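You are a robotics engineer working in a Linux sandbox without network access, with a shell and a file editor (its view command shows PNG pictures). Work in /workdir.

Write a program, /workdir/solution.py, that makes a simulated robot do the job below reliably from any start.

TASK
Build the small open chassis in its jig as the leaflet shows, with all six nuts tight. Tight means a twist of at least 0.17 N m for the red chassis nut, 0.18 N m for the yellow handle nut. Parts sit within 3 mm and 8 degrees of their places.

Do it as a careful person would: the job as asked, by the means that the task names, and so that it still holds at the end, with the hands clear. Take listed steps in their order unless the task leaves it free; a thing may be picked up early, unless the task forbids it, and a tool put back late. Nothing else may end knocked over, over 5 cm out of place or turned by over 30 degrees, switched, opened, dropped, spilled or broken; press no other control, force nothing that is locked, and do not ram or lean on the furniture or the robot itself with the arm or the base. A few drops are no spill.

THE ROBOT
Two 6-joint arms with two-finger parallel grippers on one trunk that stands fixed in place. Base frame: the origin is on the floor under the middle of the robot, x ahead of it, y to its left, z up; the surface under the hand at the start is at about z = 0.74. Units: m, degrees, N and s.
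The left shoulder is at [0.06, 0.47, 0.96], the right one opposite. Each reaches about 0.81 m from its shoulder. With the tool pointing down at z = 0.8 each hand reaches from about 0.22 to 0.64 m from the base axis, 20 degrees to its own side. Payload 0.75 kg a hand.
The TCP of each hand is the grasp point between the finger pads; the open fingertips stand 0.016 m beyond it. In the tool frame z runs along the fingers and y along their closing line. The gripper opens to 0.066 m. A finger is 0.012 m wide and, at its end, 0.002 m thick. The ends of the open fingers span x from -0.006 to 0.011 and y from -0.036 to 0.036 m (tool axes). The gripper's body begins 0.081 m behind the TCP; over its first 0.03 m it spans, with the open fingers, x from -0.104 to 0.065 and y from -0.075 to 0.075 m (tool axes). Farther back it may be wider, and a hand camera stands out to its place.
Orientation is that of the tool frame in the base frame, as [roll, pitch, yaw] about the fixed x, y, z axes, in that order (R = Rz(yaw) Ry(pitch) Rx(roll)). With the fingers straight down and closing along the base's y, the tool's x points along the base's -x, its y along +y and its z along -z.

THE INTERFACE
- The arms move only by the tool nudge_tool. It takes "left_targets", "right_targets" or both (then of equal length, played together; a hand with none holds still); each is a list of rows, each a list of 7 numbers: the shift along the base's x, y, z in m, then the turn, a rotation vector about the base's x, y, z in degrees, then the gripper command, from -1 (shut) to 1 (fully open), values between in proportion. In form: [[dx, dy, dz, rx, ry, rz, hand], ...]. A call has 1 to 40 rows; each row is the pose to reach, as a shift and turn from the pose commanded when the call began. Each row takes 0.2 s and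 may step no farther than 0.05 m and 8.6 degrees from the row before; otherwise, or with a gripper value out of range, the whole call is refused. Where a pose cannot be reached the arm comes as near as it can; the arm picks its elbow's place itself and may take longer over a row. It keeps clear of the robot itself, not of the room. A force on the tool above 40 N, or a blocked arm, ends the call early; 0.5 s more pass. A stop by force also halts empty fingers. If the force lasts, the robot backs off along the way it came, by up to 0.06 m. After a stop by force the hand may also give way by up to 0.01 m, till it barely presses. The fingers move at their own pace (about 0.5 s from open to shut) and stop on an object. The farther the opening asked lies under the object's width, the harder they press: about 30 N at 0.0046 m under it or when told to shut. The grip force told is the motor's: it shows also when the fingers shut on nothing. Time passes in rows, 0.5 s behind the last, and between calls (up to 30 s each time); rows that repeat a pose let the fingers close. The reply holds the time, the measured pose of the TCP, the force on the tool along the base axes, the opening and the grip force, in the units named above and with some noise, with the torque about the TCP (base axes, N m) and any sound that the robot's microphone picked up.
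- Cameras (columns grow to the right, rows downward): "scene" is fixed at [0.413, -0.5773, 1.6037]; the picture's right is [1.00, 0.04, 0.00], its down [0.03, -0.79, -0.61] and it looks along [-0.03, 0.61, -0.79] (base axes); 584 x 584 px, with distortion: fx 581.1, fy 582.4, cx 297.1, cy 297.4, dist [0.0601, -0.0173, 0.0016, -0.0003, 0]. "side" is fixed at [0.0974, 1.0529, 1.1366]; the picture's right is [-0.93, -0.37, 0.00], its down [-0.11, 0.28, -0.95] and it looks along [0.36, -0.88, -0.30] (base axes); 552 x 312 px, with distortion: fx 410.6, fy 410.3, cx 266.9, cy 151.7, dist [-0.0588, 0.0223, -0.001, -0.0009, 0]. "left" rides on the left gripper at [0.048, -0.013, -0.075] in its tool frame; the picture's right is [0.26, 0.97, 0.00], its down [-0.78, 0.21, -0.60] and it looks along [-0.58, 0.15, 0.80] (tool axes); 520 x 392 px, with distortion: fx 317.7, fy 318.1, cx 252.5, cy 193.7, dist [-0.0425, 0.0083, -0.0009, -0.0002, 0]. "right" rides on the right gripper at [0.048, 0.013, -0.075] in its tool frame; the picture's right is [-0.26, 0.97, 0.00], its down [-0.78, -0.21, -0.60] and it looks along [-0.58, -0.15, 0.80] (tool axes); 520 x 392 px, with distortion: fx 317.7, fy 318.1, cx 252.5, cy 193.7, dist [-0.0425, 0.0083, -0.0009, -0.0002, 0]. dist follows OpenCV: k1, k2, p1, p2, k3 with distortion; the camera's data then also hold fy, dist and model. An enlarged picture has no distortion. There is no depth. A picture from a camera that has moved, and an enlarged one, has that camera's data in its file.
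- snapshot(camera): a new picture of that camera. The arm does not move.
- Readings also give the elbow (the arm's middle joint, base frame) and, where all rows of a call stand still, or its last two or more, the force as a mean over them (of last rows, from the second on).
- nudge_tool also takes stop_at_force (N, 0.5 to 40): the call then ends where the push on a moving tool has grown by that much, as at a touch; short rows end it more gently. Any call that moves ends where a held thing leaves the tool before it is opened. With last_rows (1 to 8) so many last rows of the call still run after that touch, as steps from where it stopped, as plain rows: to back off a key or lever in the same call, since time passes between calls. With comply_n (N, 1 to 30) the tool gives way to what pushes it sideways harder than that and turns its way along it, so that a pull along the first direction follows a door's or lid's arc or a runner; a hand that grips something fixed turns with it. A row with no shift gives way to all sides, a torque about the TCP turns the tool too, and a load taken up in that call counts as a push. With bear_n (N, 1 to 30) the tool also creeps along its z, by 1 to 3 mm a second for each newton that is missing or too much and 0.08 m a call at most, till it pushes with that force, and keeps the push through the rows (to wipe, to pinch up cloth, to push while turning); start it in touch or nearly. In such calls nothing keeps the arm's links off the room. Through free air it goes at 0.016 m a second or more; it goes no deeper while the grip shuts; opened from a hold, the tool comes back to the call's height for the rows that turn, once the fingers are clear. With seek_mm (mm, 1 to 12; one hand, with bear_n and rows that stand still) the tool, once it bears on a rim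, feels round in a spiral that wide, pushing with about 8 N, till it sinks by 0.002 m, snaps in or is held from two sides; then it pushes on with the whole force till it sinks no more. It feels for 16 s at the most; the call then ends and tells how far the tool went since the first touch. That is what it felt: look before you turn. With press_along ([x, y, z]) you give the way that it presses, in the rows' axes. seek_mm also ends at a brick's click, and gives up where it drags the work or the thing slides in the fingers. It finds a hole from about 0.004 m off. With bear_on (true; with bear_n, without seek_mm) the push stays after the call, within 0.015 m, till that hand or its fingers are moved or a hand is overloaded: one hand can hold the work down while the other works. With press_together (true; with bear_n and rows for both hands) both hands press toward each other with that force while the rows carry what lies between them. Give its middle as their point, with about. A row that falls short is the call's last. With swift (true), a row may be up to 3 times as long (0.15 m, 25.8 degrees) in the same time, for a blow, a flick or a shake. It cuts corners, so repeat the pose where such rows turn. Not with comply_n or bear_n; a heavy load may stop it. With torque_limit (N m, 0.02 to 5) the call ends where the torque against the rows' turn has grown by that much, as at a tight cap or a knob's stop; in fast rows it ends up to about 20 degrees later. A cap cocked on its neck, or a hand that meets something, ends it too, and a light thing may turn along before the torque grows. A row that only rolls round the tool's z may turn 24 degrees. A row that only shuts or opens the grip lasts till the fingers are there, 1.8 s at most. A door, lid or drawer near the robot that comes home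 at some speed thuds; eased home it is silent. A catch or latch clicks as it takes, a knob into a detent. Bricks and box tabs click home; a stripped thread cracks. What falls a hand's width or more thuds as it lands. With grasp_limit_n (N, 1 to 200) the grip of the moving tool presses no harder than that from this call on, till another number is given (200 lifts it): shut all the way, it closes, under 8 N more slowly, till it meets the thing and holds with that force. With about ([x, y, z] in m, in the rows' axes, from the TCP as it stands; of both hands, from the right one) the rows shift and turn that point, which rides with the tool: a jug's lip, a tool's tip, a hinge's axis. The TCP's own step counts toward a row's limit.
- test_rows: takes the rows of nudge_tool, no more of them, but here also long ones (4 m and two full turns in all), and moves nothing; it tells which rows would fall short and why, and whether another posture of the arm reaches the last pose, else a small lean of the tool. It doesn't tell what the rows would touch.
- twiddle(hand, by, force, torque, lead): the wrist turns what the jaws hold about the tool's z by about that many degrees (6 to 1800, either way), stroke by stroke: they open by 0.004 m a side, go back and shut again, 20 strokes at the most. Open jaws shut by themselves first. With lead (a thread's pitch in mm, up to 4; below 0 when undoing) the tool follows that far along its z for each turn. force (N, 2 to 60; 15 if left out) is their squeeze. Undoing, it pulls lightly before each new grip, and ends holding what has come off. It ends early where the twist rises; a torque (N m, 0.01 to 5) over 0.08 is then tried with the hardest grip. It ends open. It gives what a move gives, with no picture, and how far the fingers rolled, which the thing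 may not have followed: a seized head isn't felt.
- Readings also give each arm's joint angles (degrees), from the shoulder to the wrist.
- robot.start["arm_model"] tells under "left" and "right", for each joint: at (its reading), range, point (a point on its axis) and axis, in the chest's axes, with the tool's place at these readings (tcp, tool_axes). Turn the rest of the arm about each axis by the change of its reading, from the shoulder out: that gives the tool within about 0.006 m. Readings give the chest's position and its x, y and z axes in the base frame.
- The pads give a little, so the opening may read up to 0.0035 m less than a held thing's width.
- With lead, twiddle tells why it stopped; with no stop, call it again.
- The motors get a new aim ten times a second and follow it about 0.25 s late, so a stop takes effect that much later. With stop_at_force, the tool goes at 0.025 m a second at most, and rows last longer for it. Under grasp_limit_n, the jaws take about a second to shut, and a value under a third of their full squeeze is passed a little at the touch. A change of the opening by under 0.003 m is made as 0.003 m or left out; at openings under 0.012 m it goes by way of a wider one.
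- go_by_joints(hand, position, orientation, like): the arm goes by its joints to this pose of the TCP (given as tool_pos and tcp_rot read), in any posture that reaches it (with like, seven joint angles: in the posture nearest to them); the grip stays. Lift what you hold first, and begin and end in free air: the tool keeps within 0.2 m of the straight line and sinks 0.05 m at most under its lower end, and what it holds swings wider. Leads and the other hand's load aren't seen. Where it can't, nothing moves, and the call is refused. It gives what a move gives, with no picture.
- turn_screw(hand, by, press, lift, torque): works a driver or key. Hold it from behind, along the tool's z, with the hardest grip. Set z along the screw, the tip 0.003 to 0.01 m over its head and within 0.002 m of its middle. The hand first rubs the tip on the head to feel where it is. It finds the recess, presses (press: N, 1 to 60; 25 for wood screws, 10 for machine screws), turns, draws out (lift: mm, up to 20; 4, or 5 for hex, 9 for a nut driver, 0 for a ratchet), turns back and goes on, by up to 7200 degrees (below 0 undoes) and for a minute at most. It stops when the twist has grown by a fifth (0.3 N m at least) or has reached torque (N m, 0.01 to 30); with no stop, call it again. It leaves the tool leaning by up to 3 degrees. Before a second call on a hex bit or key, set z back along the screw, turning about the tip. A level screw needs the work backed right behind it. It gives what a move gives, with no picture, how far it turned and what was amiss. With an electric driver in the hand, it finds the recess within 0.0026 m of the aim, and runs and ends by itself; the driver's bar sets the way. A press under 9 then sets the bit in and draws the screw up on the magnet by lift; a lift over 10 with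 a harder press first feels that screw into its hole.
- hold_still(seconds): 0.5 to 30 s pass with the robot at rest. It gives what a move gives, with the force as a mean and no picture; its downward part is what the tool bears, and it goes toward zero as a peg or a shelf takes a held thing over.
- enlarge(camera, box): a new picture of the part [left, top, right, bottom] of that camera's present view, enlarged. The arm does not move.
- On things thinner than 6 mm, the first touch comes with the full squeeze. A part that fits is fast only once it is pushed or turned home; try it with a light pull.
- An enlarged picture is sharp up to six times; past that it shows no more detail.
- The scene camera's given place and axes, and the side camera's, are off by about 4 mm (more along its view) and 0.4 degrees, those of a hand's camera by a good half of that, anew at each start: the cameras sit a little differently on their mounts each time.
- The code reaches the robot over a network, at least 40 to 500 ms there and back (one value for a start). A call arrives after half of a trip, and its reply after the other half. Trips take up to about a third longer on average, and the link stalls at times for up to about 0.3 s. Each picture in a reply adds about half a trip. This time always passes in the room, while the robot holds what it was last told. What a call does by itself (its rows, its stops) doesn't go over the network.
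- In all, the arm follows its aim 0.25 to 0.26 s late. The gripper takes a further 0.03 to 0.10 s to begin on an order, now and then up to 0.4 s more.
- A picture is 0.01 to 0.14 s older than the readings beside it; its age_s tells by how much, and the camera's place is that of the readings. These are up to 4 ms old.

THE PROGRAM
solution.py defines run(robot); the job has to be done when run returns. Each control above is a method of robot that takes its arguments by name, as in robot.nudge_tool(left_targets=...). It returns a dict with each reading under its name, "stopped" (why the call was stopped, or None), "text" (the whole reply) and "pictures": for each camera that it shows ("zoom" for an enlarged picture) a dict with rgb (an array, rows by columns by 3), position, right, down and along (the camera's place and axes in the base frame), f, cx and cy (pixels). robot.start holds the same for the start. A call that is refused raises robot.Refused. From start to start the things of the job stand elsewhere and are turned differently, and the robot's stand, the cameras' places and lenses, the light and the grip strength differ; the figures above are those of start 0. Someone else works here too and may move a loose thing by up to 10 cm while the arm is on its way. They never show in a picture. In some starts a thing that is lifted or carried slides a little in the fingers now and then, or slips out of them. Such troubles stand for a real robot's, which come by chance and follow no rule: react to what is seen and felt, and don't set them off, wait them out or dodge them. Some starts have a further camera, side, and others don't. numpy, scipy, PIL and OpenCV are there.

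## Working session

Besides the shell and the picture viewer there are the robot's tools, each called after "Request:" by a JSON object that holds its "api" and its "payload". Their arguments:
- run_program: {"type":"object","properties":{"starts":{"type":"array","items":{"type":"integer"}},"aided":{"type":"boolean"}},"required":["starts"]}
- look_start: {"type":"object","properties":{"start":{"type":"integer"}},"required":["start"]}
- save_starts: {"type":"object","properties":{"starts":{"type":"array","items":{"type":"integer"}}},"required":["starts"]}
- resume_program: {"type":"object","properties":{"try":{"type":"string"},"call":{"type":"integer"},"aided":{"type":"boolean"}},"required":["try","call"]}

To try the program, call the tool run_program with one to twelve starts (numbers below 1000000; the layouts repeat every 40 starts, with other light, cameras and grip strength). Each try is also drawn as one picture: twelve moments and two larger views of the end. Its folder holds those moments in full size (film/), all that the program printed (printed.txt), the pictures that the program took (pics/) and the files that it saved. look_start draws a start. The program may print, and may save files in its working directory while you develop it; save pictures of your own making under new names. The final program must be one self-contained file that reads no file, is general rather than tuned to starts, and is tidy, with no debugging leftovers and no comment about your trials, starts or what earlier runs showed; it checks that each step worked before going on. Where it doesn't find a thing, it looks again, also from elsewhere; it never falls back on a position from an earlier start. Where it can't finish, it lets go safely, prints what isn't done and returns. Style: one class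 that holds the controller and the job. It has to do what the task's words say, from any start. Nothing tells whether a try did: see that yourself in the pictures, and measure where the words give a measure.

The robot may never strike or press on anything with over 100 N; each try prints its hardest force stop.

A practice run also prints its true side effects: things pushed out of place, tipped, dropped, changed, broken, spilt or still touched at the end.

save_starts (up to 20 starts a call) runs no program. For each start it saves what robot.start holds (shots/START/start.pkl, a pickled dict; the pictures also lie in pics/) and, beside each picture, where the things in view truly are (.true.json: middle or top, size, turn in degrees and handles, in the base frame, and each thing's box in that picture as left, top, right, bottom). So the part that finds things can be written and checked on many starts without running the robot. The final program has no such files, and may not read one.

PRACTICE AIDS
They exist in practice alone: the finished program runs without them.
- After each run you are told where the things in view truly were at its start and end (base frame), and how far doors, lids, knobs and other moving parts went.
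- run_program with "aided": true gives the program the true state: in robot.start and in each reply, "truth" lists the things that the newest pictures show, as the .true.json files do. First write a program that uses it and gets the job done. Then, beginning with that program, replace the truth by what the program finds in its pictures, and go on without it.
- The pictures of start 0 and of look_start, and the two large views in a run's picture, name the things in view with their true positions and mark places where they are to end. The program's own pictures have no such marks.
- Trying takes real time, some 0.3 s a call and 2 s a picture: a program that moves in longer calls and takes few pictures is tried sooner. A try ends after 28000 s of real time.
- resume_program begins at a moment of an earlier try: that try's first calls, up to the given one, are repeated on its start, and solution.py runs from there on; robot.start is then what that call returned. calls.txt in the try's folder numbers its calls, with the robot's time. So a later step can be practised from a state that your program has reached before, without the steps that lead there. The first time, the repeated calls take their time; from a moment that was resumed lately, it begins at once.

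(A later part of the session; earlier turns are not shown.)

```bash
cd /workdir; cat > kin0.py <<'E'
import numpy as np, pickle, time
from scipy.spatial.transform import Rotation as Rot
D=np.pi/180
def rx(a): c,s=np.cos(a),np.sin(a); return np.array([[1,0,0],[0,c,-s],[0,s,c]])
def ry(a): c,s=np.cos(a),np.sin(a); return np.array([[c,0,s],[0,1,0],[-s,0,c]])
def rz(a): c,s=np.cos(a),np.sin(a); return np.array([[c,-s,0],[s,c,0],[0,0,1]])
def pose(R=np.eye(3),p=(0,0,0)):
    T=np.eye(4);T[:3,:3]=R;T[:3,3]=p;return T
SH={'left':np.array([0.06,0.47,0.96]),'right':np.array([0.06,-0.47,0.96])}
SG={'left':np.array([-1,1,1,-1,1,-1]),'right':np.ones(6)}
L1=np.hypot(.3,.06);A1=np.arctan2(.3,.06);L2=.3;L3=.2
END=ry(np.pi/2)
def fk(h,q):
    R=rz(q[0]); p=SH[h]+R@ry(q[1]-A1)@[L1,0,0]
    R=R@ry(q[1]+q[2]-np.pi/2); p=p+R[:,0]*L2
    R=R@rx(q[3])@ry(q[4])@rx(q[5]); return pose(R@END,p+R[:,0]*L3)
def ik(h,T):
    w=T[:3,3]-L3*T[:3,2]-SH[h]; az=np.arctan2(w[1],w[0]); r=np.hypot(w[0],w[1]); d=np.linalg.norm(w)
    if d>=L1+L2: return None
    el=np.arctan2(w[2],r)+np.arccos((L1*L1+d*d-L2*L2)/(2*L1*d)); bend=np.pi-np.arccos((L1*L1+L2*L2-d*d)/(2*L1*L2))
    q1=A1-el; q2=bend-el+np.pi/2-q1
    M=(rz(az)@ry(bend-el)).T@T[:3,:3]@END.T
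    return np.array([az,q1,q2,np.arctan2(M[1,0],-M[2,0]),np.arccos(M[0,0]),np.arctan2(M[0,1],M[0,2])])
def readpose(r,h): return pose(Rot.from_euler('xyz',r[h+'_tcp_rot'],degrees=True).as_matrix(),r[h+'_tool_pos'])
def readq0(r,h): return np.array(r[h+'_joint angles'])[[0,1,3,4,5,6]]*D*SG[h]
def diff(A,B): return np.r_[A[:3,3]-B[:3,3],Rot.from_matrix(A[:3,:3]@B[:3,:3].T).as_rotvec()]
def jac(h,q):
    T=fk(h,q); return np.array([diff(fk(h,q+1e-6*e),T)/1e-6 for e in np.eye(6)]).T
def readq(r,h):
    q=readq0(r,h); J=jac(h,q); e=diff(readpose(r,h),fk(h,q)); W=np.r_[[1/1e-4]*3,[1/(0.1*D)]*3]
    return q+np.linalg.lstsq(np.vstack([J*W[:,None],np.eye(6)/(0.1*D)]),np.r_[e*W,np.zeros(6)],rcond=None)[0]
def down(p,yaw=0,lean=0,side=0):
    return pose(rz(yaw*D)@ry(-lean*D)@rx(side*D)@np.diag([-1.,1,-1]),p)
class B:
    def __init__(s,robot):
        s.r=robot; s.last=robot.start; s.cmd={h:readpose(s.last,h) for h in SH}; s.g={h:1 for h in SH}; s.log=[]
    def rows(s,h,Ts,g=None,**k):
        if g is not None: s.g[h]=g
        rows=[]
        for T in Ts:
            d=diff(T,s.cmd[h]); rows.append([*map(float,d[:3]),*map(float,d[3:]/D),float(s.g[h])])
        s.last=s.r.nudge_tool(**{h+'_targets':rows},**k); s.cmd[h]=Ts[-1]
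        if s.last['stopped']: print('STOPPED',s.last['stopped'])
        return s.last
    def go(s,h,T,g=None,step=0.04,**k):
        d=diff(T,s.cmd[h]); n=int(max(np.linalg.norm(d[:3])/step,np.linalg.norm(d[3:])/(8*D)))+1; C=s.cmd[h]
        return s.rows(h,[pose(Rot.from_rotvec(d[3:]*i/n).as_matrix()@C[:3,:3],C[:3,3]+d[:3]*i/n) for i in range(1,n+1)],g,**k)
    def abs(s,h,T):
        s.last=s.r.go_by_joints(hand=h,position=[float(v) for v in T[:3,3]],orientation=[float(v) for v in Rot.from_matrix(T[:3,:3]).as_euler('xyz',degrees=True)]); s.cmd[h]=T
        return s.last
    def pic(s,c,box=None,tag=None):
        r=s.r.snapshot(camera=c) if box is None else s.r.enlarge(camera=c,box=[int(b) for b in box])
        p=list(r['pictures'].values())[0]; s.log.append(dict(cam=c,box=box,tag=tag,pic=p,read={k:v for k,v in s.last.items() if k!='pictures'},cmd=dict(s.cmd))); return p
    def save(s): pickle.dump(s.log,open('log.pkl','wb'))
if __name__=='__main__':
    for n in range(6):
        r=pickle.load(open(f'shots/{n}/start.pkl','rb'))
        for h in SH:
            q=np.array(r['arm_model'][h]['at'])[[0,1,3,4,5,6]]*D*SG[h]
            print(np.round(diff(fk(h,q),readpose(r,h))*([1e3]*3+[1/D]*3),2), np.round((ik(h,fk(h,q))-q)/D,3))
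E
python3 kin0.py
cat > solution.py <<'E'
import sys; sys.path.insert(0,'/workdir')
from kin0 import *
np.set_printoptions(precision=3,suppress=True,linewidth=200)
def run(robot):
    b=B(robot); h='left'
    T=down([0.45,0.15,0.88],-30,10)
    r=b.abs(h,T); print(r['text']); q0=ik(h,T); print('q0',q0/D)
    rec=[]
    def goq(qs,tag):
        r=b.rows(h,[fk(h,q) for q in qs]); q=readq(r,h)
        print(tag,'cmd',(qs[-1]-q0)/D,'got',(q-q0)/D,'mm',diff(readpose(r,h),fk(h,q0))[:3]*1e3,r[h+'_force'],r[h+'_wrist_torque'])
    # all joints at once, small steps
    c=0
    for s,n in ((1,14),(-1,28),(1,14)):
        for i in range(n):
            c+=s*0.1*D; goq([q0+c*np.array([1,1,-1,1,1,1])],'step')
    for rep in range(3):
      for A in (1,-1):
        goq([q0+A*2*D*np.array([1,1,-1,1,1,1])]*2,'far'); goq([q0],'back')
    for rep in range(3):
      for A in (1,-1):
        goq([q0+A*a*(-1)**i*D*np.array([.5,1,-.6,1,1,1]) for i,a in enumerate(np.linspace(1.5,0,16))],'dither')
E
```

```text
[ 0.4  -0.11 -0.27 -0.02  0.1  -0.03] [-0. -0. -0.  0.  0. -0.]
[ 0.02  0.33 -0.53  0.01  0.06  0.07] [ 0.  0. -0.  0.  0. -0.]
[ 0.3   0.01 -0.15 -0.03  0.05 -0.02] [ 0. -0.  0.  0. -0.  0.]
[ 0.22  0.26 -0.74  0.03  0.05  0.05] [ 0. -0.  0.  0. -0.  0.]
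[ 0.38 -0.29 -0.26 -0.    0.   -0.03] [ 0. -0.  0.  0.  0.  0.]
[ 0.32  0.3  -0.26 -0.01  0.05  0.01] [ 0.  0. -0.  0.  0.  0.]
[ 0.27 -0.29 -0.24  0.01  0.   -0.04] [-0. -0.  0. -0. -0. -0.]
[ 0.16  0.45 -0.38  0.    0.04  0.08] [ 0. -0.  0.  0.  0.  0.]
[ 0.2  -0.16 -0.55  0.01  0.04 -0.02] [ 0. -0.  0.  0.  0.  0.]
[ 0.16  0.58 -0.43 -0.    0.03  0.04] [-0.  0.  0.  0. -0. -0.]
[ 0.24 -0.13 -0.3  -0.01  0.04  0.01] [ 0. -0. -0. -0.  0.  0.]
[-0.04  0.48 -0.5  -0.    0.02  0.09] [ 0. -0.  0. -0.  0.  0.]
```

Request:
{"api": "run_program", "payload": {"starts": [0,1]}}

```text
start 0: the program ran to its end; ended at 96 s after 75 calls; force stops 0; side effects: none; picture: runs/005_start0/film.png
truly, at the start (base frame, m): chassis foot middle [0.298, 0.329, 0.773], turned -86.0 degrees; chassis foot middle [0.303, 0.027, 0.773], turned 134.0 degrees; chassis foot middle [0.352, 0.258, 0.773], turned -58.0 degrees; chassis foot middle [0.533, -0.024, 0.773], turned -162.0 degrees; long black rail middle [0.429, 0.329, 0.755], turned 1.0 degrees; black cross rail middle [0.496, 0.438, 0.791], turned 13.0 degrees; silver upright middle [0.319, 0.455, 0.77], turned -45.0 degrees; blue board carrier middle [0.495, -0.078, 0.748], turned 0.0 degrees; long black rail middle [0.461, 0.377, 0.755], turned 2.0 degrees; black cross rail middle [0.55, 0.542, 0.791], turned -21.0 degrees; silver upright middle [0.625, 0.405, 0.77], turned 64.0 degrees; blue board carrier middle [0.561, -0.189, 0.748], turned -16.0 degrees; orange carrying handle middle [0.379, -0.033, 0.758], turned 5.0 degrees; red chassis nut middle [0.315, -0.109, 0.747], turned -87.0 degrees; red chassis nut middle [0.641, -0.127, 0.747], turned 156.0 degrees; red chassis nut middle [0.386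, -0.107, 0.747], turned 89.0 degrees
truly, at the end (base frame, m): chassis foot middle [0.298, 0.329, 0.773], turned -86.0 degrees; chassis foot middle [0.303, 0.027, 0.773], turned 134.0 degrees; chassis foot middle [0.352, 0.258, 0.773], turned -58.0 degrees; chassis foot middle [0.533, -0.024, 0.773], turned -162.0 degrees; long black rail middle [0.429, 0.329, 0.755], turned 1.0 degrees; black cross rail middle [0.496, 0.438, 0.791], turned 13.0 degrees; silver upright middle [0.319, 0.455, 0.77], turned -45.0 degrees; blue board carrier middle [0.495, -0.078, 0.748], turned 0.0 degrees; long black rail middle [0.461, 0.377, 0.755], turned 2.0 degrees; black cross rail middle [0.55, 0.542, 0.791], turned -21.0 degrees; silver upright middle [0.625, 0.405, 0.77], turned 64.0 degrees; blue board carrier middle [0.561, -0.189, 0.748], turned -16.0 degrees; orange carrying handle middle [0.379, -0.033, 0.758], turned 5.0 degrees; red chassis nut middle [0.315, -0.109, 0.747], turned -87.0 degrees; red chassis nut middle [0.641, -0.127, 0.747], turned 156.0 degrees; red chassis nut middle [0.386, -0.107, 0.747], turned 89.0 degrees
2.] got [ 2.168  2.38  -1.219  1.81   1.603  1.806] mm [ 13.4  20.7 -15. ] [-8.5, 7.3, -1.0] [-0.23, -0.17, 0.05]
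back cmd [0. 0. 0. 0. 0. 0.] got [-0.09   1.968 -0.084  0.307  0.425 -0.081] mm [ -3.    2.7 -17. ] [12.0, -10.6, -3.1] [0.26, 0.12, -0.04]
far cmd [-2. -2.  2. -2. -2. -2.] got [-1.989 -0.008  1.813 -1.779 -1.606 -1.972] mm [-18.3 -14.1  -8.8] [10.2, -10.2, -2.5] [0.28, 0.12, -0.07]
back cmd [0. 0. 0. 0. 0. 0.] got [ 0.232  0.155  1.031 -0.453 -0.182  0.047] mm [-3.7  4.  -6.8] [-7.9, 7.2, -0.1] [-0.24, -0.12, 0.05]
far cmd [ 2.  2. -2.  2.  2.  2.] got [ 2.109  2.103 -0.958  1.706  1.745  1.857] mm [ 11.7  21.  -14. ] [-9.8, 8.4, -1.2] [-0.32, -0.18, 0.04]
back cmd [0. 0. 0. 0. 0. 0.] got [-0.034  2.029  0.023  0.292  0.246  0.197] mm [ -2.8   3.1 -18. ] [12.2, -8.7, -1.8] [0.22, 0.1, -0.05]
far cmd [-2. -2.  2. -2. -2. -2.] got [-1.963 -0.247  2.488 -1.794 -1.942 -1.759] mm [-19.9 -12.4 -10.1] [11.0, -9.6, -2.3] [0.28, 0.13, -0.06]
back cmd [0. 0. 0. 0. 0. 0.] got [ 0.203  0.086  1.267 -0.478 -0.467  0.038] mm [-4.1  3.9 -7.3] [-9.3, 7.4, -0.1] [-0.3, -0.12, 0.03]
far cmd [ 2.  2. -2.  2.  2.  2.] got [ 2.274  2.351 -1.172  1.599  2.005  2.32 ] mm [ 12.3  22.  -15.2] [-9.0, 8.1, -0.1] [-0.28, -0.16, 0.03]
back cmd [0. 0. 0. 0. 0. 0.] got [ 0.282  2.323 -0.471 -0.065  0.569  0.704] mm [ -0.8   3.7 -18.2] [11.9, -10.6, -2.9] [0.28, 0.1, -0.05]
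far cmd [-2. -2.  2. -2. -2. -2.] got [-1.816  0.229  1.595 -2.041 -1.436 -1.467] mm [-17.6 -13.7  -9.8] [10.4, -10.2, -2.3] [0.27, 0.12, -0.08]
back cmd [0. 0. 0. 0. 0. 0.] got [ 0.237  0.27   0.946 -0.491 -0.3    0.16 ] mm [-3.2  3.5 -7.3] [-6.2, 5.8, -0.1] [-0.18, -0.05, 0.05]
dither cmd [0. 0. 0. 0. 0. 0.] got [-0.018  1.196  0.533  0.042  0.19   0.028] mm [ -4.2   3.5 -13.4] [-3.6, 2.7, -2.0] [0.0, -0.06, 0.0]
dither cmd [0. 0. 0. 0. 0. 0.] got [-0.024  1.116  0.482  0.114  0.121 -0.092] mm [ -3.6   3.2 -12.4] [3.9, -3.1, -0.8] [0.04, -0.02, -0.01]
dither cmd [0. 0. 0. 0. 0. 0.] got [-0.012  1.29   0.597  0.135 -0.106 -0.146] mm [ -3.6   3.4 -14.4] [2.5, -1.0, -2.3] [0.03, -0.13, -0.01]
dither cmd [0. 0. 0. 0. 0. 0.] got [-0.001  1.133  0.259 -0.086  0.156  0.126] mm [ -3.    2.2 -11.4] [0.2, 0.3, -1.8] [-0.08, -0.2, -0.01]
dither cmd [0. 0. 0. 0. 0. 0.] got [-0.006  1.164  0.294 -0.055  0.245  0.114] mm [ -3.4   2.6 -11.9] [0.3, 0.6, -1.1] [-0.02, -0.1, 0.01]
dither cmd [0. 0. 0. 0. 0. 0.] got [ 0.066  1.161  0.415 -0.056  0.243  0.049] mm [ -3.5   3.5 -12.5] [-1.5, 0.7, -2.3] [0.03, -0.11, -0.03]

start 1: the program ran to its end; ended at 88 s after 75 calls; force stops 0; side effects: none; picture: runs/005_start1/film.png
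truly, at the start (base frame, m): chassis foot middle [0.307, 0.385, 0.773], turned -105.0 degrees; chassis foot middle [0.318, -0.036, 0.773], turned 148.0 degrees; chassis foot middle [0.315, 0.193, 0.773], turned 136.0 degrees; chassis foot middle [0.372, 0.023, 0.773], turned -156.0 degrees; long black rail middle [0.434, 0.33, 0.755], turned -171.0 degrees; black cross rail middle [0.49, 0.46, 0.791], turned -2.0 degrees; silver upright middle [0.566, 0.591, 0.77], turned 69.0 degrees; blue board carrier middle [0.491, -0.119, 0.748], turned -2.0 degrees; long black rail middle [0.457, 0.393, 0.755], turned -174.0 degrees; black cross rail middle [0.599, 0.526, 0.791], turned 8.0 degrees; silver upright middle [0.384, 0.469, 0.77], turned -13.0 degrees; blue board carrier middle [0.366, -0.147, 0.748], turned 97.0 degrees; orange carrying handle middle [0.461, -0.031, 0.758], turned 6.0 degrees; red chassis nut middle [0.477, -0.257, 0.747], turned 15.0 degrees; red chassis nut middle [0.302, -0.222, 0.747], turned -143.0 degrees; red chassis nut middle [0.318, -0.154, 0.747], turned 100.0 degrees
truly, at the end (base frame, m): chassis foot middle [0.307, 0.385, 0.773], turned -105.0 degrees; chassis foot middle [0.318, -0.036, 0.773], turned 148.0 degrees; chassis foot middle [0.315, 0.193, 0.773], turned 136.0 degrees; chassis foot middle [0.372, 0.023, 0.773], turned -156.0 degrees; long black rail middle [0.434, 0.33, 0.755], turned -171.0 degrees; black cross rail middle [0.49, 0.46, 0.791], turned -2.0 degrees; silver upright middle [0.566, 0.591, 0.77], turned 69.0 degrees; blue board carrier middle [0.491, -0.119, 0.748], turned -2.0 degrees; long black rail middle [0.457, 0.393, 0.755], turned -174.0 degrees; black cross rail middle [0.599, 0.526, 0.791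], turned 8.0 degrees; silver upright middle [0.384, 0.469, 0.77], turned -13.0 degrees; blue board carrier middle [0.366, -0.147, 0.748], turned 97.0 degrees; orange carrying handle middle [0.461, -0.031, 0.758], turned 6.0 degrees; red chassis nut middle [0.477, -0.257, 0.747], turned 15.0 degrees; red chassis nut middle [0.302, -0.222, 0.747], turned -143.0 degrees; red chassis nut middle [0.318, -0.154, 0.747], turned 100.0 degrees
2.  2.] got [ 2.014  2.319 -1.038  1.821  1.82   2.028] mm [ 11.3  20.7 -15.5] [-9.3, 7.6, -0.9] [-0.3, -0.19, 0.04]
back cmd [0. 0. 0. 0. 0. 0.] got [-0.127  1.925 -0.043  0.111  0.537  0.054] mm [ -4.    2.4 -16.9] [12.2, -9.7, -2.8] [0.25, 0.19, -0.04]
far cmd [-2. -2.  2. -2. -2. -2.] got [-2.072  0.023  1.837 -1.992 -1.581 -1.855] mm [-19.4 -14.9  -9.2] [11.9, -11.2, -1.5] [0.27, 0.18, -0.06]
back cmd [0. 0. 0. 0. 0. 0.] got [ 0.099  0.068  1.161 -0.557 -0.256  0.01 ] mm [-4.9  3.1 -6.7] [-8.8, 9.6, -0.3] [-0.29, -0.2, 0.01]
far cmd [ 2.  2. -2.  2.  2.  2.] got [ 2.076  2.184 -0.975  1.849  1.74   2.052] mm [ 11.8  21.1 -14.6] [-10.6, 8.5, 0.1] [-0.25, -0.18, 0.01]
back cmd [0. 0. 0. 0. 0. 0.] got [ 0.142  2.045 -0.187 -0.003  0.517  0.618] mm [ -2.2   3.5 -17.2] [11.7, -9.7, -1.4] [0.26, 0.14, -0.05]
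far cmd [-2. -2.  2. -2. -2. -2.] got [-1.777 -0.046  1.688 -2.095 -1.261 -1.581] mm [-18.  -13.1  -8. ] [11.2, -9.9, -2.3] [0.28, 0.16, -0.1]
back cmd [0. 0. 0. 0. 0. 0.] got [ 0.054 -0.045  1.44  -0.187 -0.57  -0.366] mm [-4.7  3.8 -7. ] [-8.3, 7.6, -0.4] [-0.31, -0.15, 0.06]
far cmd [ 2.  2. -2.  2.  2.  2.] got [ 2.041  2.059 -0.838  1.753  1.654  1.957] mm [ 11.2  20.8 -14.2] [-9.4, 7.3, 0.4] [-0.31, -0.17, 0.01]
back cmd [0. 0. 0. 0. 0. 0.] got [ 0.063  2.07  -0.287 -0.     0.505  0.479] mm [ -2.2   2.6 -16.9] [11.4, -9.9, -2.8] [0.29, 0.14, -0.04]
far cmd [-2. -2.  2. -2. -2. -2.] got [-1.757  0.042  1.715 -1.981 -1.288 -1.655] mm [-17.8 -12.6  -8.9] [11.3, -9.2, -2.7] [0.29, 0.15, -0.07]
back cmd [0. 0. 0. 0. 0. 0.] got [-0.037  0.355  0.8    0.03  -0.151 -0.071] mm [-3.6  2.7 -7.3] [-8.9, 7.0, -0.2] [-0.16, -0.25, -0.02]
dither cmd [0. 0. 0. 0. 0. 0.] got [ 0.15   1.147  0.292 -0.171  0.348  0.124] mm [ -3.    3.6 -11.8] [-5.8, 5.1, -2.5] [-0.26, -0.18, 0.05]
dither cmd [0. 0. 0. 0. 0. 0.] got [0.127 1.151 0.273 0.117 0.119 0.133] mm [ -1.9   3.5 -11.6] [0.2, 0.9, -1.8] [-0.24, -0.13, -0.01]
dither cmd [0. 0. 0. 0. 0. 0.] got [ 0.015  1.343  0.54  -0.148  0.153  0.145] mm [ -4.5   3.4 -14.7] [3.6, -3.2, -1.9] [0.16, 0.1, -0.03]
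dither cmd [0. 0. 0. 0. 0. 0.] got [ 0.052  1.087  0.246 -0.002  0.489  0.031] mm [ -3.3   3.4 -11.1] [-4.8, 5.2, -2.8] [-0.22, -0.13, 0.05]
dither cmd [0. 0. 0. 0. 0. 0.] got [ 0.037  1.309  0.535  0.125 -0.153 -0.169] mm [ -3.    3.4 -14.2] [10.1, -8.7, -0.8] [0.27, 0.17, -0.02]
dither cmd [0. 0. 0. 0. 0. 0.] got [ 0.032  0.958  0.556  0.11  -0.083  0.086] mm [ -2.9   3.2 -11.3] [-2.8, 3.0, -2.5] [-0.11, -0.29, -0.04]
```

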